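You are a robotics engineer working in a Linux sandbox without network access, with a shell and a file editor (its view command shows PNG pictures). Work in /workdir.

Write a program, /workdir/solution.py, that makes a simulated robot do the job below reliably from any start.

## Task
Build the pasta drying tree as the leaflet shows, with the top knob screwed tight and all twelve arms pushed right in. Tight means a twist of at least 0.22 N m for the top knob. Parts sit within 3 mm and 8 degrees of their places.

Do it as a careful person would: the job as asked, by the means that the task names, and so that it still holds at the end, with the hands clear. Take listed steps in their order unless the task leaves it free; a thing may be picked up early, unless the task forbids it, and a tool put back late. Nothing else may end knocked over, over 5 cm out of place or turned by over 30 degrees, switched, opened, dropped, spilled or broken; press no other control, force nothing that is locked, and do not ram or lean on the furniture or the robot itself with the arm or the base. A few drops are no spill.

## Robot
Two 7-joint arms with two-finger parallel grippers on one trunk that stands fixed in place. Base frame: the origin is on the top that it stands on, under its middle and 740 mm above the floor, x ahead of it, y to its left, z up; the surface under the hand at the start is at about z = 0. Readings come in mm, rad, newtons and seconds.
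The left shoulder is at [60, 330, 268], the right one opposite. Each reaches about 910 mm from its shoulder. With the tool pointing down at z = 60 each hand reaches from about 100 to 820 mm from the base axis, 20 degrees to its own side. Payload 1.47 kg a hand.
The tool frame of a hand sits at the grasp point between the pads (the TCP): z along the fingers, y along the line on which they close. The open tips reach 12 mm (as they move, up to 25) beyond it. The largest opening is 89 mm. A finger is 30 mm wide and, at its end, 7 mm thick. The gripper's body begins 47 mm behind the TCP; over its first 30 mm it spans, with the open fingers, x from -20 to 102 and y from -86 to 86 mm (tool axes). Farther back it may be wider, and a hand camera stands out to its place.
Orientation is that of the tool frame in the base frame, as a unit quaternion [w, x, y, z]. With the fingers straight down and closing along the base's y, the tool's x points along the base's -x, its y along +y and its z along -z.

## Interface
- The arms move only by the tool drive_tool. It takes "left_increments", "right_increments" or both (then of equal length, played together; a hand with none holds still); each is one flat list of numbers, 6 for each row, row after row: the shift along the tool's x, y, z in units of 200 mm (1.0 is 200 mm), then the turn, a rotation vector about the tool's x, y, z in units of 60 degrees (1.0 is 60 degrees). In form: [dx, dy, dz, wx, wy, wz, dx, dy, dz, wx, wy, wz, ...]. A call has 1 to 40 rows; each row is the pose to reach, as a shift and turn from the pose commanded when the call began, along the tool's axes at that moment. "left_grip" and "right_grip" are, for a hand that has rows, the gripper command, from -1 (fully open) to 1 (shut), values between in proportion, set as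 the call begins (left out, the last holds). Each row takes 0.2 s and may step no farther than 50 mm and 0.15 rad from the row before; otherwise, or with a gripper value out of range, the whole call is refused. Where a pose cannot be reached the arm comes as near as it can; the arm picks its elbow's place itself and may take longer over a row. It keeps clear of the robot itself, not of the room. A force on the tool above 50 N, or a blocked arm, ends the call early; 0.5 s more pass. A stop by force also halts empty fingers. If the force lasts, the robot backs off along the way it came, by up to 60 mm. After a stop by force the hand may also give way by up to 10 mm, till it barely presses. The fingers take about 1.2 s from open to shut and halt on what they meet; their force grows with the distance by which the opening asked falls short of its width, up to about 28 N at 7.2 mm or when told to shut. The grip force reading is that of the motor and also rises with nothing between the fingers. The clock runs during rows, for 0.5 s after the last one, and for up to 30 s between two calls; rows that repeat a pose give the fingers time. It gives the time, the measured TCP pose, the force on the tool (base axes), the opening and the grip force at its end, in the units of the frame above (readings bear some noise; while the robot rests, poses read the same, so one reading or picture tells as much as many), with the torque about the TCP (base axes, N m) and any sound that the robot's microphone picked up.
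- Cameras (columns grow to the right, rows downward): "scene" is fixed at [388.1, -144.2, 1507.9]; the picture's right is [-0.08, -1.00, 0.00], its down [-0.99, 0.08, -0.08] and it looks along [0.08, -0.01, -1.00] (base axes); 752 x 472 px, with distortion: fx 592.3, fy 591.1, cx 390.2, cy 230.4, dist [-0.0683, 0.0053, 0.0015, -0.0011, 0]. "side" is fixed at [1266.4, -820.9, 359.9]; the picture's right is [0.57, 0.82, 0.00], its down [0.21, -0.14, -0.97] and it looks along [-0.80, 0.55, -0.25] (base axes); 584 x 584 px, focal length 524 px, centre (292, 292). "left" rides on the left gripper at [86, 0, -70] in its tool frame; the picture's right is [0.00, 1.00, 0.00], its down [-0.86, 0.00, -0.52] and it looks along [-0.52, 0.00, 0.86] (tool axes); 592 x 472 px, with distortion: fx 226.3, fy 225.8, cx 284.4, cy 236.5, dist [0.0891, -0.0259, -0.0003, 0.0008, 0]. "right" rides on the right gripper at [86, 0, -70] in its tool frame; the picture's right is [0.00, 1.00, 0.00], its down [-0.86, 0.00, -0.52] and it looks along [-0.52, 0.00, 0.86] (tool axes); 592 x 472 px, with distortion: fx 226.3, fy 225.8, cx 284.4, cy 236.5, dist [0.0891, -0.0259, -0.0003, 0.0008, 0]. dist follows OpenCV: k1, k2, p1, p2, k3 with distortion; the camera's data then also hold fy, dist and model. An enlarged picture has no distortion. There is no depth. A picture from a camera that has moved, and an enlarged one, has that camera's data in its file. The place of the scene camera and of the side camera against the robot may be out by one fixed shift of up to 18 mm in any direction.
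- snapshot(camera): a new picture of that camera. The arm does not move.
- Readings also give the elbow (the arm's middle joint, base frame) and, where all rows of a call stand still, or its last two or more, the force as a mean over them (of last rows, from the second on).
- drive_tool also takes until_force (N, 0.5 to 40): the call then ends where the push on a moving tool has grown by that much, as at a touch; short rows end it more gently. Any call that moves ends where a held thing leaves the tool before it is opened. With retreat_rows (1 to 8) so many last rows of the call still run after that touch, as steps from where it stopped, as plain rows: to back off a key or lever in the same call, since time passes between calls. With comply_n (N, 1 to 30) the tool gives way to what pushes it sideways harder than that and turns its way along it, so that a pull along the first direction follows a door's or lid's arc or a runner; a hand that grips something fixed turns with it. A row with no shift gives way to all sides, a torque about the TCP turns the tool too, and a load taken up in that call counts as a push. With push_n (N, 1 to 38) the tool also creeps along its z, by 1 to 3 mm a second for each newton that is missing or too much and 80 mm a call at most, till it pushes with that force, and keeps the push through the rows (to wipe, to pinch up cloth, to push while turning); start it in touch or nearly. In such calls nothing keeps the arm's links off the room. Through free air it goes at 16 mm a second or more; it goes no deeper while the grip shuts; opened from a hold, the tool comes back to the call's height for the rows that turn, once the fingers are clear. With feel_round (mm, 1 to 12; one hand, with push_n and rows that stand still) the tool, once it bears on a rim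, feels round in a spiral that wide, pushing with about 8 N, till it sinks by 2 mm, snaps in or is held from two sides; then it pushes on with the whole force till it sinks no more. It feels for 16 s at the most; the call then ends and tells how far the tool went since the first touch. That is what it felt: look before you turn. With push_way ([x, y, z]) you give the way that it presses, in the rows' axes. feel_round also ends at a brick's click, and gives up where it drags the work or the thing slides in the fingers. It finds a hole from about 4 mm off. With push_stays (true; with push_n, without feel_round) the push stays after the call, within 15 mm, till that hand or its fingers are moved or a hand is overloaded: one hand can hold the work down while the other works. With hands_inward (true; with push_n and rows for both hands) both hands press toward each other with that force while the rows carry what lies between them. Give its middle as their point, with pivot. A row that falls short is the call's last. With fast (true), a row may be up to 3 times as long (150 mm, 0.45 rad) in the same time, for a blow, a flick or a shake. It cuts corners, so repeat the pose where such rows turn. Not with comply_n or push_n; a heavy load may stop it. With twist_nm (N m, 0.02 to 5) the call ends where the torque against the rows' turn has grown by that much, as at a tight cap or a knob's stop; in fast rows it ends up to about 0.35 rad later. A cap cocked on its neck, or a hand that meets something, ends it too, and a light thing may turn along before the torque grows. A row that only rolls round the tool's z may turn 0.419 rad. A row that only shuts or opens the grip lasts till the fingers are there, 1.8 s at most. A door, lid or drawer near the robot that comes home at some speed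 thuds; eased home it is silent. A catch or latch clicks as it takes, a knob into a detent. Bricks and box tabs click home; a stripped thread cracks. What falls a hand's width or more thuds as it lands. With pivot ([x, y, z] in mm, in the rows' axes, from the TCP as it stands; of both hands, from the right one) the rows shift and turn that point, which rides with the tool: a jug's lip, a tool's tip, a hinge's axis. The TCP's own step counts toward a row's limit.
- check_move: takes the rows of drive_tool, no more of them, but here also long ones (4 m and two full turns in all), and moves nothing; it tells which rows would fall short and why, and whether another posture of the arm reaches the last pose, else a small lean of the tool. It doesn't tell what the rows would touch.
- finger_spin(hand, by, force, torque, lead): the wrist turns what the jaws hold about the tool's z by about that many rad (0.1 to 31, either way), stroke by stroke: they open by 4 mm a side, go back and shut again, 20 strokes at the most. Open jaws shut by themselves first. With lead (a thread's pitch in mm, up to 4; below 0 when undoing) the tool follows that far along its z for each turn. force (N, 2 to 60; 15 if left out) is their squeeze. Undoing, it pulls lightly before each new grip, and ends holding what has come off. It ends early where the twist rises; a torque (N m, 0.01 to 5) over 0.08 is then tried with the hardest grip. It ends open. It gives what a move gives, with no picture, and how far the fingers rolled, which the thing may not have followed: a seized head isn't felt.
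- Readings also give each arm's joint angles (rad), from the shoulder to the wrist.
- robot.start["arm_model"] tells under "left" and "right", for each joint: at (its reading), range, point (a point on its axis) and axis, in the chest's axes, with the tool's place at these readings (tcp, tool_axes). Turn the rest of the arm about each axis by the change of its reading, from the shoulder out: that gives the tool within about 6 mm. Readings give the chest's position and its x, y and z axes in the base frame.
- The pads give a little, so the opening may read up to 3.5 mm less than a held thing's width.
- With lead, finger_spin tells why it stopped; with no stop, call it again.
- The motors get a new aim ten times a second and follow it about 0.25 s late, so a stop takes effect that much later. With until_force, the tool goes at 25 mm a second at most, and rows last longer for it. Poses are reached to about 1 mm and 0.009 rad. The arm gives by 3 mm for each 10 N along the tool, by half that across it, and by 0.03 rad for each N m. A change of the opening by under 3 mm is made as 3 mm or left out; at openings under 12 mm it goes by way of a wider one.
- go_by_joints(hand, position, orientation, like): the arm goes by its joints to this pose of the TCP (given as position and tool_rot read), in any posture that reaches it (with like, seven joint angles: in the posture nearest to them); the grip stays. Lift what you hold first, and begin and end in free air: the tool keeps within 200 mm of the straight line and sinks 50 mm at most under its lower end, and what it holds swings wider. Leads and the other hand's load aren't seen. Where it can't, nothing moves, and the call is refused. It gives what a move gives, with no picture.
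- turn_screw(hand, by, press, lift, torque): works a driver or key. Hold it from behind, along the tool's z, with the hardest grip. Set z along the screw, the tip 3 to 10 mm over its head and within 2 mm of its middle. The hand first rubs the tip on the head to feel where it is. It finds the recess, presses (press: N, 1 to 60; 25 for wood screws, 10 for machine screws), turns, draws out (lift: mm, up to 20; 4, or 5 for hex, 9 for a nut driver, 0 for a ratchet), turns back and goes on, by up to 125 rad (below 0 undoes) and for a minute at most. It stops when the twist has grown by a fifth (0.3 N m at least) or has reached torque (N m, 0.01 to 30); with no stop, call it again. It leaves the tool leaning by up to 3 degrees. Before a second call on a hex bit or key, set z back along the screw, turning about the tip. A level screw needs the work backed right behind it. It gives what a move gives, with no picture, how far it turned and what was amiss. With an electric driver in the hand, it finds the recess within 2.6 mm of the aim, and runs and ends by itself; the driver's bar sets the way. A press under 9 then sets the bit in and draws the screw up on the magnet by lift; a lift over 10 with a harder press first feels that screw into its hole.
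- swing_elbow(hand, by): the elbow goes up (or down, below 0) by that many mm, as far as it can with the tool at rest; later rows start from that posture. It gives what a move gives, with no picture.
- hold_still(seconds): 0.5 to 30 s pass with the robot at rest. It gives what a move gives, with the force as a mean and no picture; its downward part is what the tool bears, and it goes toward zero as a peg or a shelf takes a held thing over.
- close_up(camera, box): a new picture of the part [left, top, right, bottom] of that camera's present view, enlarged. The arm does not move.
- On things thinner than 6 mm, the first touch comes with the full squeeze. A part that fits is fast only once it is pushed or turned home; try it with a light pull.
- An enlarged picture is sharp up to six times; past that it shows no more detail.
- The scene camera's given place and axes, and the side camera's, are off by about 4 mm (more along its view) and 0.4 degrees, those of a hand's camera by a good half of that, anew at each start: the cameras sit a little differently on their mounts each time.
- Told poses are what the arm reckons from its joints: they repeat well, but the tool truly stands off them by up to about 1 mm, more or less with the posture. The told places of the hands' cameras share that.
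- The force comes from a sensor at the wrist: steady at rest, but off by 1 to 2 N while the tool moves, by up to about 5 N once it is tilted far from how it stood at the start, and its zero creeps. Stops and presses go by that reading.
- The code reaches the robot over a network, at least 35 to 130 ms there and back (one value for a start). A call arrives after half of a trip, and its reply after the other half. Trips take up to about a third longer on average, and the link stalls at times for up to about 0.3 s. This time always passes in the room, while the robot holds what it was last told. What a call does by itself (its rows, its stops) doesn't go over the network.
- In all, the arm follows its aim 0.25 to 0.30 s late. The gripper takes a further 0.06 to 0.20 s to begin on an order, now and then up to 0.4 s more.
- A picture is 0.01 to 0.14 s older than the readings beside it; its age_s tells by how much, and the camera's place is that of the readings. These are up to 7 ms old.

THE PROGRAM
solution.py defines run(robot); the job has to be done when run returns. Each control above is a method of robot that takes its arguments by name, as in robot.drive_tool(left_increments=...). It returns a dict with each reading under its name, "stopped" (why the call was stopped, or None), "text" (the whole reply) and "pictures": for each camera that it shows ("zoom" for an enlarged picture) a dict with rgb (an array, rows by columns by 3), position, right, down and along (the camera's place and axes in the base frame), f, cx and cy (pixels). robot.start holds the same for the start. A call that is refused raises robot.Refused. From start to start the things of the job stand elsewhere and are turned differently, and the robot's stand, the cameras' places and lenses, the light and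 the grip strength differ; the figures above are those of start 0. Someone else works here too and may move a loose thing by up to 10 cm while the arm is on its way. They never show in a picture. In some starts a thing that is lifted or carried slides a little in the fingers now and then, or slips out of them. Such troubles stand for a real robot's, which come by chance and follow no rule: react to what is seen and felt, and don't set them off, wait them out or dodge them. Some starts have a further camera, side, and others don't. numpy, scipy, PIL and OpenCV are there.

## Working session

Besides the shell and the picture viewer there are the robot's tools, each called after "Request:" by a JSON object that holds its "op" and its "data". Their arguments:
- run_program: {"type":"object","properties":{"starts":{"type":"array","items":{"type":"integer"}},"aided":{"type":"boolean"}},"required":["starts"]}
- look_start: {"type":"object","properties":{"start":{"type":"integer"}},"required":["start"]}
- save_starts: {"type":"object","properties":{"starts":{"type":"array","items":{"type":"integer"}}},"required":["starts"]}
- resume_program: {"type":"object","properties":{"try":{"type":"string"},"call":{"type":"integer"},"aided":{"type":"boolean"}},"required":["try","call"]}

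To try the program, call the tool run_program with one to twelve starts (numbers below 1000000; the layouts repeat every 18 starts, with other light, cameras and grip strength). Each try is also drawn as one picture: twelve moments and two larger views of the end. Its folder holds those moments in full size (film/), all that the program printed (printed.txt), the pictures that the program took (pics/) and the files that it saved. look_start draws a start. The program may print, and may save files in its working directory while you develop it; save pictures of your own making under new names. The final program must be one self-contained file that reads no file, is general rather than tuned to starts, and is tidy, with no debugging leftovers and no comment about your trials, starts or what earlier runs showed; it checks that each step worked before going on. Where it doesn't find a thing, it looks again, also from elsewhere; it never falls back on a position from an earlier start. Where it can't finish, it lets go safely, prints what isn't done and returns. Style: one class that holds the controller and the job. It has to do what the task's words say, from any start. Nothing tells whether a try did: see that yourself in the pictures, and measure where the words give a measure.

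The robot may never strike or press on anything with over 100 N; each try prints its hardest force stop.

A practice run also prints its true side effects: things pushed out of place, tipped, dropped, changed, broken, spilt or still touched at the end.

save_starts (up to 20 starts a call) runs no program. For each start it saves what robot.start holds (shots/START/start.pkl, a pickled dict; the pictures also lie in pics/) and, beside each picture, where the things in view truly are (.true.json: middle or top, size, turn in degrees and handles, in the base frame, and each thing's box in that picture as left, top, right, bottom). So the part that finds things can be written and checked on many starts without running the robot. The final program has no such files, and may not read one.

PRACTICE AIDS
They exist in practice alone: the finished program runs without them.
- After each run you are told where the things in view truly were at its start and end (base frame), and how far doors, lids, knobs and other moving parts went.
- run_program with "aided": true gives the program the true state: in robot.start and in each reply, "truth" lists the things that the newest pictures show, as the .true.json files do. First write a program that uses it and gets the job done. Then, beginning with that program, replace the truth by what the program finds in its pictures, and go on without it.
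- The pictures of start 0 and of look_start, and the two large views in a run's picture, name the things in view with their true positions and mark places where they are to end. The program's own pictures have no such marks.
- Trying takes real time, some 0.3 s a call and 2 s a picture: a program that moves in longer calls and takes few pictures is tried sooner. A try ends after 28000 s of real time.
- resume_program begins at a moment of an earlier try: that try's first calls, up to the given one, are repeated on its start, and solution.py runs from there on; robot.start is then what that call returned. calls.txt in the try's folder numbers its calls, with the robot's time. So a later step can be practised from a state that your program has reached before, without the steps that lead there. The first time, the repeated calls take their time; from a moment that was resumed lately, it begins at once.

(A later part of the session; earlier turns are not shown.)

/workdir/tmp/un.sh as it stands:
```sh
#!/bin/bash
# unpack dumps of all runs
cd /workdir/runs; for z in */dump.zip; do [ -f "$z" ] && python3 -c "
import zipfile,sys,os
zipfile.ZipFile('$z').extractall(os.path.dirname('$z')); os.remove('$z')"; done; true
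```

Request:
{"op": "run_program", "data": {"starts": [72,75,76,78,80,82,83,85,86,87], "aided": true}}

```text
start 72: the program ran to its end; ended at 2466 s after 2006 calls; force stops 0; side effects: none; picture: runs/028_start72/film.png
truly, at the start (base frame, mm): marble foot middle [405.0, -214.0, 22.0], turned -43.0 degrees; beech post middle [556.0, -63.0, 30.0], turned 51.0 degrees; noodle wand middle [536.0, -115.0, 21.0], turned 51.0 degrees; beech spacer middle [133.0, -224.0, 10.0], turned 109.0 degrees; cherry hub middle [610.0, -290.0, 14.0], turned -73.0 degrees; drying arm middle [725.0, -387.0, 22.0], turned 160.0 degrees; drying arm middle [713.0, -421.0, 22.0], turned 160.0 degrees; drying arm middle [701.0, -456.0, 22.0], turned 160.0 degrees; drying arm middle [689.0, -490.0, 22.0], turned 160.0 degrees; drying arm middle [677.0, -524.0, 22.0], turned 160.0 degrees; drying arm middle [665.0, -558.0, 22.0], turned 160.0 degrees; walnut hub middle [511.0, -436.0, 14.0], turned -1.0 degrees; drying arm middle [394.0, 163.0, 6.0], turned -10.0 degrees; drying arm middle [328.0, 107.0, 22.0], turned 155.0 degrees; drying arm middle [312.0, 74.0, 22.0], turned 155.0 degrees; drying arm middle [297.0, 41.0, 22.0], turned 155.0 degrees
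truly, at the end (base frame, mm): marble foot middle [406.0, -210.0, 22.0], turned 56.0 degrees; beech post middle [406.0, -210.0, 157.0], turned -124.0 degrees; noodle wand middle [462.0, -183.0, 108.0], turned 168.0 degrees; beech spacer middle [406.0, -209.0, 247.0], turned -106.0 degrees; cherry hub middle [406.0, -210.0, 223.0], turned -5.0 degrees; drying arm middle [724.0, -395.0, 22.0], turned 160.0 degrees; drying arm middle [412.0, -117.0, 274.0], turned 86.0 degrees; drying arm middle [479.0, -258.0, 268.0], turned -33.0 degrees; drying arm middle [443.0, -290.0, 220.0], turned -65.0 degrees; drying arm middle [493.0, -217.0, 221.0], turned -5.0 degrees; drying arm middle [456.0, -137.0, 220.0], turned 55.0 degrees; walnut hub middle [406.0, -210.0, 271.0], turned 117.0 degrees; drying arm middle [394.0, 164.0, 6.0], turned -12.0 degrees; drying arm middle [332.0, -161.0, 268.0], turned -34.0 degrees; drying arm middle [663.0, -564.0, 22.0], turned 160.0 degrees; drying arm middle [368.0, -130.0, 220.0], turned -65.0 degrees
Could not push in 12 arms: two arms are not right in
Could not push in 6 arms: the arm is not where it was
Could not push in 4 arms: an arm did not go into its hole
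Could not push in 4 arms: an arm did not go into its hole
Could not push in 4 arms: an arm did not go into its hole
Could not push in 4 arms: an arm did not go into its hole
Could not push in 4 arms: an arm did not go into its hole
Could not push in 4 arms: an arm did not go into its hole
Could not push in 4 arms: an arm did not go into its hole
Not done: push in 4 arms

start 75: the program ran to its end; ended at 2640 s after 2048 calls; force stops 0; side effects: pt arm0 on the floor; picture: runs/028_start75/film.png
truly, at the start (base frame, mm): marble foot middle [367.0, -272.0, 22.0], turned -1.0 degrees; beech post middle [550.0, -91.0, 30.0], turned 34.0 degrees; noodle wand middle [515.0, -135.0, 21.0], turned 34.0 degrees; beech spacer middle [125.0, -25.0, 10.0], turned -156.0 degrees; cherry hub middle [532.0, -390.0, 14.0], turned -140.0 degrees; drying arm middle [833.0, -288.0, 10.0], turned 145.0 degrees; drying arm middle [762.0, -297.0, 22.0], turned 123.0 degrees; drying arm middle [731.0, -317.0, 22.0], turned 123.0 degrees; drying arm middle [701.0, -337.0, 22.0], turned 123.0 degrees; drying arm middle [670.0, -356.0, 22.0], turned 123.0 degrees; drying arm middle [640.0, -376.0, 22.0], turned 123.0 degrees; walnut hub middle [619.0, -522.0, 14.0], turned 2.0 degrees; drying arm middle [406.0, 121.0, 22.0], turned 133.0 degrees; drying arm middle [380.0, 97.0, 22.0], turned 133.0 degrees; drying arm middle [352.0, 72.0, 22.0], turned 133.0 degrees; drying arm middle [326.0, 47.0, 22.0], turned 133.0 degrees
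truly, at the end (base frame, mm): marble foot middle [369.0, -268.0, 22.0], turned -177.0 degrees; beech post middle [369.0, -268.0, 157.0], turned -57.0 degrees; noodle wand middle [314.0, -240.0, 108.0], turned -95.0 degrees; beech spacer middle [369.0, -267.0, 247.0], turned -35.0 degrees; cherry hub middle [369.0, -268.0, 223.0], turned 62.0 degrees; drying arm middle [683.0, 269.0, -734.0], turned 111.0 degrees; drying arm middle [762.0, -298.0, 22.0], turned 122.0 degrees; drying arm middle [732.0, -318.0, 22.0], turned 122.0 degrees; drying arm middle [298.0, 23.0, 22.0], turned 132.0 degrees; drying arm middle [281.0, -271.0, 220.0], turned -178.0 degrees; drying arm middle [322.0, -193.0, 220.0], turned 122.0 degrees; walnut hub middle [369.0, -268.0, 271.0], turned -118.0 degrees; drying arm middle [410.0, -190.0, 220.0], turned 62.0 degrees; drying arm middle [457.0, -265.0, 220.0], turned 2.0 degrees; drying arm middle [379.0, -160.0, 19.0], turned 93.0 degrees; drying arm middle [326.0, 47.0, 22.0], turned 133.0 degrees
Could not fit the cherry: the right hand did not get hold of the cherry
Could not push in 6 arms: an arm did not go into its hole
Could not push in 6 arms: an arm did not go into its hole
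Could not push in 6 arms: an arm did not go into its hole
Could not push in 6 arms: an arm did not go into its hole
Could not push in 6 arms: an arm did not go into its hole
Could not push in 6 arms: an arm did not go into its hole
Could not push in 6 arms: an arm did not go into its hole
Not done: push in 6 arms

start 76: the program ran to its end; ended at 1678 s after 1261 calls; force stops 0; side effects: none; picture: runs/028_start76/film.png
truly, at the start (base frame, mm): marble foot middle [348.0, -279.0, 22.0], turned 6.0 degrees; beech post middle [437.0, -50.0, 30.0], turned 51.0 degrees; noodle wand middle [417.0, -102.0, 21.0], turned 51.0 degrees; beech spacer middle [211.0, -90.0, 10.0], turned -163.0 degrees; cherry hub middle [500.0, -369.0, 14.0], turned -143.0 degrees; drying arm middle [713.0, -340.0, 22.0], turned 138.0 degrees; drying arm middle [689.0, -367.0, 22.0], turned 138.0 degrees; drying arm middle [665.0, -394.0, 22.0], turned 138.0 degrees; drying arm middle [641.0, -421.0, 22.0], turned 138.0 degrees; drying arm middle [617.0, -448.0, 22.0], turned 138.0 degrees; drying arm middle [593.0, -475.0, 22.0], turned 138.0 degrees; walnut hub middle [610.0, -211.0, 14.0], turned 118.0 degrees; drying arm middle [288.0, 123.0, 22.0], turned 115.0 degrees; drying arm middle [255.0, 108.0, 22.0], turned 115.0 degrees; drying arm middle [221.0, 93.0, 22.0], turned 115.0 degrees; drying arm middle [188.0, 78.0, 22.0], turned 115.0 degrees
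truly, at the end (base frame, mm): marble foot middle [422.0, -263.0, 22.0], turned -9.0 degrees; beech post middle [422.0, -263.0, 157.0], turned -69.0 degrees; noodle wand middle [470.0, -302.0, 108.0], turned 105.0 degrees; beech spacer middle [422.0, -263.0, 247.0], turned -26.0 degrees; cherry hub middle [422.0, -263.0, 223.0], turned 170.0 degrees; drying arm middle [407.0, -349.0, 271.0], turned 80.0 degrees; drying arm middle [435.0, -176.0, 271.0], turned 81.0 degrees; drying arm middle [504.0, -231.0, 270.0], turned 21.0 degrees; drying arm middle [453.0, -345.0, 221.0], turned -70.0 degrees; drying arm middle [365.0, -330.0, 221.0], turned -131.0 degrees; drying arm middle [509.0, -278.0, 222.0], turned 170.0 degrees; walnut hub middle [422.0, -263.0, 271.0], turned 111.0 degrees; drying arm middle [391.0, -180.0, 221.0], turned -69.0 degrees; drying arm middle [335.0, -248.0, 221.0], turned -10.0 degrees; drying arm middle [341.0, -296.0, 270.0], turned 23.0 degrees; drying arm middle [353.0, -208.0, 270.0], turned -39.0 degrees
Could not fit the cherry: the right hand did not get hold of the cherry
Could not fit the walnut: the walnut is not in the right hand as it should be
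Could not fit the walnut: the right arm met something
Could not push in 4 arms: the arm is not where it was
Could not push in 2 arms: the left hand did not get hold of the arm
The tree is built.

start 78: the program ran to its end; ended at 1315 s after 974 calls; force stops 0; side effects: none; picture: runs/028_start78/film.png
truly, at the start (base frame, mm): marble foot middle [319.0, -293.0, 22.0], turned -122.0 degrees; beech post middle [522.0, -65.0, 30.0], turned 24.0 degrees; noodle wand middle [481.0, -103.0, 21.0], turned 24.0 degrees; beech spacer middle [388.0, 56.0, 10.0], turned -7.0 degrees; cherry hub middle [477.0, -378.0, 14.0], turned 38.0 degrees; drying arm middle [843.0, -300.0, 6.0], turned -58.0 degrees; drying arm middle [750.0, -297.0, 22.0], turned 142.0 degrees; drying arm middle [727.0, -326.0, 22.0], turned 142.0 degrees; drying arm middle [705.0, -354.0, 22.0], turned 142.0 degrees; drying arm middle [683.0, -382.0, 22.0], turned 142.0 degrees; drying arm middle [567.0, -380.0, 6.0], turned 136.0 degrees; walnut hub middle [617.0, -247.0, 14.0], turned 131.0 degrees; drying arm middle [275.0, 256.0, 6.0], turned -50.0 degrees; drying arm middle [297.0, 145.0, 22.0], turned 139.0 degrees; drying arm middle [273.0, 117.0, 22.0], turned 139.0 degrees; drying arm middle [249.0, 90.0, 22.0], turned 139.0 degrees
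truly, at the end (base frame, mm): marble foot middle [360.0, -200.0, 22.0], turned 77.0 degrees; beech post middle [360.0, -200.0, 157.0], turned 134.0 degrees; noodle wand middle [403.0, -155.0, 108.0], turned 158.0 degrees; beech spacer middle [360.0, -200.0, 247.0], turned 127.0 degrees; cherry hub middle [360.0, -200.0, 223.0], turned -105.0 degrees; drying arm middle [843.0, -300.0, 6.0], turned -58.0 degrees; drying arm middle [422.0, -137.0, 269.0], turned 46.0 degrees; drying arm middle [446.0, -178.0, 222.0], turned 14.0 degrees; drying arm middle [384.0, -115.0, 222.0], turned 74.0 degrees; drying arm middle [299.0, -137.0, 221.0], turned 135.0 degrees; drying arm middle [446.0, -222.0, 270.0], turned 165.0 degrees; walnut hub middle [360.0, -200.0, 271.0], turned -44.0 degrees; drying arm middle [296.0, 144.0, 22.0], turned -40.0 degrees; drying arm middle [337.0, -285.0, 222.0], turned 75.0 degrees; drying arm middle [275.0, -222.0, 222.0], turned 15.0 degrees; drying arm middle [299.0, -263.0, 270.0], turned 46.0 degrees
Could not fit the post: the right hand did not get hold of the post
Could not push in 2 arms: the right hand did not get an arm
Could not push in 2 arms: the right hand did not get an arm
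Could not push in 2 arms: the right hand did not get an arm
Could not push in 2 arms: the right hand did not get an arm
Could not push in 2 arms: the right hand did not get an arm
Could not push in 2 arms: the right hand did not get an arm
Could not push in 2 arms: the right hand did not get an arm
Not done: push in 2 arms

start 80: the program ran to its end; ended at 2095 s after 1378 calls; force stops 0; side effects: none; picture: runs/028_start80/film.png
truly, at the start (base frame, mm): marble foot middle [392.0, -229.0, 22.0], turned -63.0 degrees; beech post middle [588.0, -121.0, 30.0], turned 43.0 degrees; noodle wand middle [561.0, -170.0, 21.0], turned 43.0 degrees; beech spacer middle [47.0, -62.0, 10.0], turned 146.0 degrees; cherry hub middle [597.0, -575.0, 14.0], turned -81.0 degrees; drying arm middle [803.0, -308.0, 6.0], turned -53.0 degrees; drying arm middle [715.0, -316.0, 22.0], turned 137.0 degrees; drying arm middle [690.0, -343.0, 22.0], turned 137.0 degrees; drying arm middle [665.0, -369.0, 22.0], turned 137.0 degrees; drying arm middle [641.0, -396.0, 22.0], turned 137.0 degrees; drying arm middle [616.0, -422.0, 22.0], turned 137.0 degrees; walnut hub middle [496.0, -499.0, 14.0], turned -101.0 degrees; drying arm middle [346.0, 164.0, 22.0], turned 137.0 degrees; drying arm middle [380.0, 43.0, 6.0], turned -131.0 degrees; drying arm middle [295.0, 111.0, 22.0], turned 137.0 degrees; drying arm middle [271.0, 85.0, 22.0], turned 137.0 degrees
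truly, at the end (base frame, mm): marble foot middle [392.0, -230.0, 22.0], turned 117.0 degrees; beech post middle [392.0, -230.0, 157.0], turned -65.0 degrees; noodle wand middle [396.0, -167.0, 108.0], turned -72.0 degrees; beech spacer middle [392.0, -230.0, 247.0], turned 60.0 degrees; cherry hub middle [392.0, -230.0, 223.0], turned 119.0 degrees; drying arm middle [803.0, -308.0, 6.0], turned -53.0 degrees; drying arm middle [480.0, -233.0, 221.0], turned -2.0 degrees; drying arm middle [438.0, -154.0, 221.0], turned 59.0 degrees; drying arm middle [315.0, -187.0, 271.0], turned -29.0 degrees; drying arm middle [350.0, -152.0, 221.0], turned 119.0 degrees; drying arm middle [467.0, -183.0, 269.0], turned -148.0 degrees; walnut hub middle [392.0, -230.0, 271.0], turned 122.0 degrees; drying arm middle [435.0, -307.0, 221.0], turned 119.0 degrees; drying arm middle [470.0, -272.0, 270.0], turned 151.0 degrees; drying arm middle [271.0, 84.0, 22.0], turned 136.0 degrees; drying arm middle [317.0, -276.0, 271.0], turned 32.0 degrees
Could not bring far parts nearer: the right hand did not get hold of the arm
Could not fit the knob: the knob is not where it was
Could not push in 12 arms: the arm is not in the right hand as it should be
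Could not push in 6 arms: the left hand did not get hold of the arm
Could not push in 4 arms: the right hand did not get hold of the arm
Could not push in 4 arms: the right hand did not get hold of the arm
Could not push in 2 arms: the right hand did not get hold of the arm
Could not push in 2 arms: the right hand did not get an arm
Could not push in 2 arms: the right hand did not get hold of the arm
Could not push in 2 arms: the right hand did not get an arm
Could not push in 2 arms: the right hand did not get hold of the arm
Could not push in 2 arms: the right hand found no way
Could not push in 2 arms: the right hand found no way
Not done: push in 2 arms

start 82: the program ran to its end; ended at 2388 s after 2009 calls; force stops 0; side effects: none; picture: runs/028_start82/film.png
truly, at the start (base frame, mm): marble foot middle [350.0, -289.0, 22.0], turned -84.0 degrees; beech post middle [506.0, -84.0, 30.0], turned 38.0 degrees; noodle wand middle [474.0, -131.0, 21.0], turned 38.0 degrees; beech spacer middle [334.0, -72.0, 10.0], turned -93.0 degrees; cherry hub middle [538.0, -467.0, 14.0], turned 168.0 degrees; drying arm middle [817.0, -322.0, 6.0], turned 133.0 degrees; drying arm middle [706.0, -316.0, 22.0], turned 130.0 degrees; drying arm middle [678.0, -339.0, 22.0], turned 130.0 degrees; drying arm middle [650.0, -363.0, 22.0], turned 130.0 degrees; drying arm middle [623.0, -386.0, 22.0], turned 130.0 degrees; drying arm middle [595.0, -409.0, 22.0], turned 130.0 degrees; walnut hub middle [503.0, -571.0, 14.0], turned 98.0 degrees; drying arm middle [249.0, 182.0, 22.0], turned 151.0 degrees; drying arm middle [232.0, 151.0, 22.0], turned 151.0 degrees; drying arm middle [214.0, 118.0, 22.0], turned 151.0 degrees; drying arm middle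 [197.0, 87.0, 22.0], turned 151.0 degrees
truly, at the end (base frame, mm): marble foot middle [350.0, -294.0, 22.0], turned 170.0 degrees; beech post middle [350.0, -294.0, 157.0], turned -10.0 degrees; noodle wand middle [302.0, -255.0, 108.0], turned 9.0 degrees; beech spacer middle [350.0, -296.0, 247.0], turned 107.0 degrees; cherry hub middle [350.0, -294.0, 223.0], turned 51.0 degrees; drying arm middle [817.0, -322.0, 6.0], turned 133.0 degrees; drying arm middle [294.0, -363.0, 220.0], turned -129.0 degrees; drying arm middle [337.0, -381.0, 273.0], turned -98.0 degrees; drying arm middle [198.0, 88.0, 22.0], turned -28.0 degrees; drying arm middle [231.0, 151.0, 22.0], turned 152.0 degrees; drying arm middle [263.0, -280.0, 221.0], turned 171.0 degrees; walnut hub middle [350.0, -294.0, 271.0], turned -10.0 degrees; drying arm middle [249.0, 184.0, 22.0], turned 152.0 degrees; drying arm middle [437.0, -309.0, 221.0], turned 170.0 degrees; drying arm middle [406.0, -226.0, 221.0], turned -129.0 degrees; drying arm middle [318.0, -212.0, 220.0], turned -69.0 degrees
Could not push in 10 arms: the arm is not in the right hand as it should be
Could not push in 10 arms: the arm is not in the right hand as it should be
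Could not push in 10 arms: the arm is not in the right hand as it should be
Could not push in 8 arms: the arm is not where it was
Could not push in 6 arms: an arm did not go into its hole
Could not push in 6 arms: an arm did not go into its hole
Could not push in 6 arms: an arm did not go into its hole
Could not push in 6 arms: an arm did not go into its hole
Could not push in 6 arms: an arm did not go into its hole
Could not push in 6 arms: an arm did not go into its hole
Could not push in 6 arms: an arm did not go into its hole
Not done: push in 6 arms

start 83: the program ran to its end; ended at 1851 s after 1346 calls; force stops 0; side effects: none; picture: runs/028_start83/film.png
truly, at the start (base frame, mm): marble foot middle [388.0, -347.0, 22.0], turned -149.0 degrees; beech post middle [551.0, -70.0, 30.0], turned 49.0 degrees; noodle wand middle [530.0, -121.0, 21.0], turned 49.0 degrees; beech spacer middle [424.0, -161.0, 10.0], turned 123.0 degrees; cherry hub middle [553.0, -278.0, 14.0], turned -49.0 degrees; drying arm middle [791.0, -286.0, 22.0], turned 139.0 degrees; drying arm middle [767.0, -313.0, 22.0], turned 139.0 degrees; drying arm middle [743.0, -340.0, 22.0], turned 139.0 degrees; drying arm middle [719.0, -368.0, 22.0], turned 139.0 degrees; drying arm middle [696.0, -395.0, 22.0], turned 139.0 degrees; drying arm middle [580.0, -512.0, 6.0], turned 67.0 degrees; walnut hub middle [479.0, -493.0, 14.0], turned -116.0 degrees; drying arm middle [396.0, 167.0, 6.0], turned -65.0 degrees; drying arm middle [349.0, 73.0, 22.0], turned 102.0 degrees; drying arm middle [313.0, 65.0, 22.0], turned 102.0 degrees; drying arm middle [278.0, 58.0, 22.0], turned 102.0 degrees
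truly, at the end (base frame, mm): marble foot middle [388.0, -346.0, 22.0], turned 37.0 degrees; beech post middle [388.0, -346.0, 157.0], turned 98.0 degrees; noodle wand middle [449.0, -338.0, 108.0], turned 118.0 degrees; beech spacer middle [388.0, -345.0, 247.0], turned -51.0 degrees; cherry hub middle [388.0, -346.0, 223.0], turned 95.0 degrees; drying arm middle [316.0, -397.0, 221.0], turned -145.0 degrees; drying arm middle [338.0, -274.0, 272.0], turned 125.0 degrees; drying arm middle [351.0, -426.0, 269.0], turned -115.0 degrees; drying arm middle [300.0, -353.0, 270.0], turned -175.0 degrees; drying arm middle [380.0, -258.0, 221.0], turned 95.0 degrees; drying arm middle [439.0, -418.0, 270.0], turned 125.0 degrees; walnut hub middle [388.0, -346.0, 271.0], turned 95.0 degrees; drying arm middle [460.0, -295.0, 222.0], turned 35.0 degrees; drying arm middle [476.0, -337.0, 270.0], turned 6.0 degrees; drying arm middle [425.0, -266.0, 271.0], turned 65.0 degrees; drying arm middle [468.0, -383.0, 221.0], turned 155.0 degrees
Could not fit the cherry: the cherry is not where it was
Could not fit the cherry: the cherry is not where it was
Could not fit the walnut: the walnut is not where it was
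Could not fit the walnut: the walnut is not where it was
Could not push in 6 arms: the right hand did not get hold of the arm
Could not push in 6 arms: the right hand did not get hold of the arm
Could not push in 6 arms: the right hand did not get hold of the arm
The tree is built.

start 85: the program ran to its end; ended at 1894 s after 1463 calls; force stops 0; side effects: none; picture: runs/028_start85/film.png
truly, at the start (base frame, mm): marble foot middle [393.0, -215.0, 22.0], turned 52.0 degrees; beech post middle [560.0, -57.0, 30.0], turned 46.0 degrees; noodle wand middle [536.0, -108.0, 21.0], turned 46.0 degrees; beech spacer middle [149.0, 29.0, 10.0], turned 64.0 degrees; cherry hub middle [469.0, -378.0, 14.0], turned 63.0 degrees; drying arm middle [810.0, -245.0, 6.0], turned 138.0 degrees; drying arm middle [786.0, -345.0, 22.0], turned 129.0 degrees; drying arm middle [757.0, -368.0, 22.0], turned 129.0 degrees; drying arm middle [730.0, -391.0, 22.0], turned 129.0 degrees; drying arm middle [702.0, -414.0, 22.0], turned 129.0 degrees; drying arm middle [627.0, -458.0, 6.0], turned 130.0 degrees; walnut hub middle [537.0, -300.0, 14.0], turned -63.0 degrees; drying arm middle [363.0, 97.0, 22.0], turned 140.0 degrees; drying arm middle [340.0, 69.0, 22.0], turned 140.0 degrees; drying arm middle [316.0, 41.0, 22.0], turned 140.0 degrees; drying arm middle [293.0, 13.0, 22.0], turned 140.0 degrees
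truly, at the end (base frame, mm): marble foot middle [393.0, -216.0, 22.0], turned -124.0 degrees; beech post middle [393.0, -216.0, 157.0], turned -66.0 degrees; noodle wand middle [338.0, -244.0, 108.0], turned -45.0 degrees; beech spacer middle [393.0, -216.0, 247.0], turned -177.0 degrees; cherry hub middle [393.0, -216.0, 223.0], turned -122.0 degrees; drying arm middle [810.0, -245.0, 6.0], turned 138.0 degrees; drying arm middle [363.0, 97.0, 22.0], turned 139.0 degrees; drying arm middle [481.0, -221.0, 221.0], turned -3.0 degrees; drying arm middle [468.0, -171.0, 269.0], turned 31.0 degrees; drying arm middle [440.0, -142.0, 221.0], turned 57.0 degrees; drying arm middle [470.0, -259.0, 271.0], turned 151.0 degrees; walnut hub middle [393.0, -216.0, 271.0], turned 121.0 degrees; drying arm middle [316.0, -173.0, 271.0], turned 151.0 degrees; drying arm middle [305.0, -213.0, 221.0], turned -2.0 degrees; drying arm middle [317.0, -262.0, 272.0], turned -149.0 degrees; drying arm middle [346.0, -291.0, 221.0], turned -122.0 degrees
Could not push in 8 arms: an arm did not go into its hole
Could not push in 2 arms: the right hand did not get hold of the arm
Could not push in 2 arms: the right hand did not get hold of the arm
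Could not push in 2 arms: the right hand did not get hold of the arm
Could not push in 2 arms: the right hand did not get hold of the arm
Could not push in 2 arms: the right hand did not get hold of the arm
Could not push in 2 arms: the right hand did not get hold of the arm
Could not push in 2 arms: the right hand did not get hold of the arm
Not done: push in 2 arms

start 86: the program ran to its end; ended at 2037 s after 1457 calls; force stops 0; side effects: none; picture: runs/028_start86/film.png
truly, at the start (base frame, mm): marble foot middle [377.0, -291.0, 22.0], turned -46.0 degrees; beech post middle [497.0, -99.0, 30.0], turned 33.0 degrees; noodle wand middle [463.0, -143.0, 21.0], turned 33.0 degrees; beech spacer middle [301.0, -81.0, 10.0], turned -43.0 degrees; cherry hub middle [490.0, -489.0, 14.0], turned 68.0 degrees; drying arm middle [778.0, -360.0, 22.0], turned 130.0 degrees; drying arm middle [750.0, -383.0, 22.0], turned 130.0 degrees; drying arm middle [722.0, -407.0, 22.0], turned 130.0 degrees; drying arm middle [694.0, -430.0, 22.0], turned 130.0 degrees; drying arm middle [666.0, -453.0, 22.0], turned 130.0 degrees; drying arm middle [594.0, -417.0, 18.0], turned 124.0 degrees; walnut hub middle [675.0, -229.0, 14.0], turned 42.0 degrees; drying arm middle [382.0, 108.0, 6.0], turned 101.0 degrees; drying arm middle [305.0, 132.0, 22.0], turned 115.0 degrees; drying arm middle [271.0, 116.0, 22.0], turned 115.0 degrees; drying arm middle [238.0, 101.0, 22.0], turned 115.0 degrees
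truly, at the end (base frame, mm): marble foot middle [376.0, -290.0, 22.0], turned 132.0 degrees; beech post middle [377.0, -290.0, 157.0], turned -49.0 degrees; noodle wand middle [364.0, -230.0, 108.0], turned -58.0 degrees; beech spacer middle [376.0, -290.0, 247.0], turned 59.0 degrees; cherry hub middle [377.0, -290.0, 223.0], turned -107.0 degrees; drying arm middle [402.0, -206.0, 221.0], turned 73.0 degrees; drying arm middle [750.0, -383.0, 22.0], turned 130.0 degrees; drying arm middle [463.0, -271.0, 221.0], turned 13.0 degrees; drying arm middle [317.0, -225.0, 221.0], turned 133.0 degrees; drying arm middle [461.0, -318.0, 269.0], turned 162.0 degrees; drying arm middle [291.0, -267.0, 272.0], turned -15.0 degrees; walnut hub middle [377.0, -290.0, 271.0], turned -106.0 degrees; drying arm middle [382.0, 108.0, 6.0], turned 101.0 degrees; drying arm middle [350.0, -374.0, 221.0], turned 73.0 degrees; drying arm middle [436.0, -355.0, 221.0], turned 133.0 degrees; drying arm middle [291.0, -310.0, 221.0], turned 13.0 degrees
Could not fit the spacer: the right hand did not get hold of the spacer
Could not push in 12 arms: the left hand did not get hold of the arm
Could not push in 8 arms: the right hand did not get hold of the arm
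Could not push in 4 arms: two arms are not right in
Could not push in 4 arms: two arms are not right in
Could not push in 4 arms: two arms are not right in
Could not push in 4 arms: two arms are not right in
Could not push in 2 arms: the left hand did not get hold of the arm
Could not push in 2 arms: the left hand did not get hold of the arm
Could not push in 2 arms: the left hand did not get hold of the arm
Could not push in 2 arms: the left hand did not get hold of the arm
Could not push in 2 arms: the left hand did not get hold of the arm
Could not push in 2 arms: the left hand did not get hold of the arm
Could not push in 2 arms: the left hand did not get hold of the arm
Not done: push in 2 arms

start 87: the program ran to its end; ended at 3095 s after 2355 calls; force stops 0; side effects: pressed on summer walls with the arm or base; picture: runs/028_start87/film.png
truly, at the start (base frame, mm): marble foot middle [343.0, -285.0, 22.0], turned -73.0 degrees; beech post middle [486.0, -108.0, 30.0], turned 40.0 degrees; noodle wand middle [457.0, -155.0, 21.0], turned 40.0 degrees; beech spacer middle [247.0, -75.0, 10.0], turned -147.0 degrees; cherry hub middle [612.0, -599.0, 14.0], turned -174.0 degrees; drying arm middle [747.0, -366.0, 22.0], turned 120.0 degrees; drying arm middle [716.0, -385.0, 22.0], turned 120.0 degrees; drying arm middle [684.0, -403.0, 22.0], turned 120.0 degrees; drying arm middle [653.0, -421.0, 22.0], turned 120.0 degrees; drying arm middle [622.0, -440.0, 22.0], turned 120.0 degrees; drying arm middle [499.0, -461.0, 6.0], turned 56.0 degrees; walnut hub middle [675.0, -198.0, 14.0], turned -66.0 degrees; drying arm middle [297.0, 178.0, 22.0], turned 134.0 degrees; drying arm middle [271.0, 153.0, 22.0], turned 134.0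 degrees; drying arm middle [245.0, 127.0, 22.0], turned 134.0 degrees; drying arm middle [219.0, 102.0, 22.0], turned 134.0 degrees
truly, at the end (base frame, mm): marble foot middle [441.0, -304.0, 22.0], turned -178.0 degrees; beech post middle [441.0, -304.0, 157.0], turned -178.0 degrees; noodle wand middle [385.0, -278.0, 108.0], turned -10.0 degrees; beech spacer middle [440.0, -304.0, 247.0], turned 63.0 degrees; cherry hub middle [441.0, -304.0, 223.0], turned 121.0 degrees; drying arm middle [519.0, -344.0, 268.0], turned 153.0 degrees; drying arm middle [484.0, -227.0, 220.0], turned 61.0 degrees; drying arm middle [515.0, -256.0, 268.0], turned -147.0 degrees; drying arm middle [395.0, -228.0, 221.0], turned -59.0 degrees; drying arm middle [353.0, -305.0, 221.0], turned 1.0 degrees; drying arm middle [367.0, -352.0, 268.0], turned 33.0 degrees; walnut hub middle [441.0, -304.0, 271.0], turned -177.0 degrees; drying arm middle [398.0, -381.0, 221.0], turned 61.0 degrees; drying arm middle [437.0, -216.0, 273.0], turned -88.0 degrees; drying arm middle [529.0, -302.0, 221.0], turned -179.0 degrees; drying arm middle [487.0, -379.0, 221.0], turned 121.0 degrees
Could not fit the post: the tree does not look as it should
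Could not push in 6 arms: an arm did not go into its hole
Could not push in 6 arms: the right arm met something
Could not push in 6 arms: the right arm met something
Could not push in 2 arms: the arm is not in the right hand as it should be
Could not push in 2 arms: the right hand did not get hold of the arm
Could not push in 2 arms: the right arm met something
Could not push in 2 arms: the tree does not look as it should
Could not push in 2 arms: the right arm met something
Could not push in 2 arms: an arm did not go into its hole
Could not push in 2 arms: an arm did not go into its hole
Not done: push in 2 arms
```

```bash
cd /workdir; tmp/un.sh; ls runs | grep 028; cat tmp/lg.sh tmp/lp.sh; df -h /workdir | tail -1; for s in 72 75 76 78 80 82 83 85 86 87; do tail -1 runs/028_start$s/log.txt; grep "==" runs/028_start$s/log.txt | tail -1; done
```

```text
028_start72
028_start75
028_start76
028_start78
028_start80
028_start82
028_start83
028_start85
028_start86
028_start87
#!/bin/bash
# lg.sh run from to [width]: log without press rows
bash /workdir/tmp/lp.sh $1 $2 $3 ${4:-200} | grep -v -E "^[0-9]+ [0-9]+ +-?[0-9]+ +[-0-9]"
#!/bin/bash
# lp.sh run from to : log with compact press rows, between call numbers
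awk -v a=$2 -v b=$3 '($1+0>=a && $1+0<=b) || (/^[A-Z]/ && n>=a && n<=b) {print} $1+0>0{n=$1}' /workdir/runs/$1/log.txt | awk '{gsub(/\[ */,"["); gsub(/  +/," "); print}' | awk -F'[][]' '{if ($1 ~ /^[0-9]+ [0-9]+ -?[0-9]+ $/) print $1, $2, "|", $6; else print}' | cut -c1-${4:-190}
/dev/vda        252G  9.4G   72G  12% /
2004 2466 end cpu 62 real 5316
1834 2275 == push in 4 arms cpu 60 real 4745 mem 349
2042 2640 end cpu 105 real 5350
1809 2365 == push in 6 arms cpu 97 real 4773 mem 468
1258 1678 end cpu 62 real 2860
1108 1494 == push in 2 arms cpu 52 real 2516 mem 329
972 1315 end cpu 60 real 2063
955 1289 == push in 2 arms cpu 56 real 2029 mem 335
1376 2095 end cpu 479 real 3540
1353 1936 == push in 2 arms cpu 276 real 3189 mem 474
2003 2388 end cpu 53 real 5162
1832 2205 == push in 6 arms cpu 51 real 4656 mem 330
1339 1851 end cpu 112 real 2992
1181 1637 == push in 2 arms cpu 107 real 2614 mem 374
1460 1894 end cpu 123 real 3098
1346 1741 == push in 2 arms cpu 105 real 2946 mem 396
1455 2037 end cpu 103 real 3160
1387 1946 == push in 2 arms cpu 84 real 3061 mem 363
2351 3095 end cpu 121 real 6805
2158 2864 == push in 2 arms cpu 116 real 6073 mem 481
```

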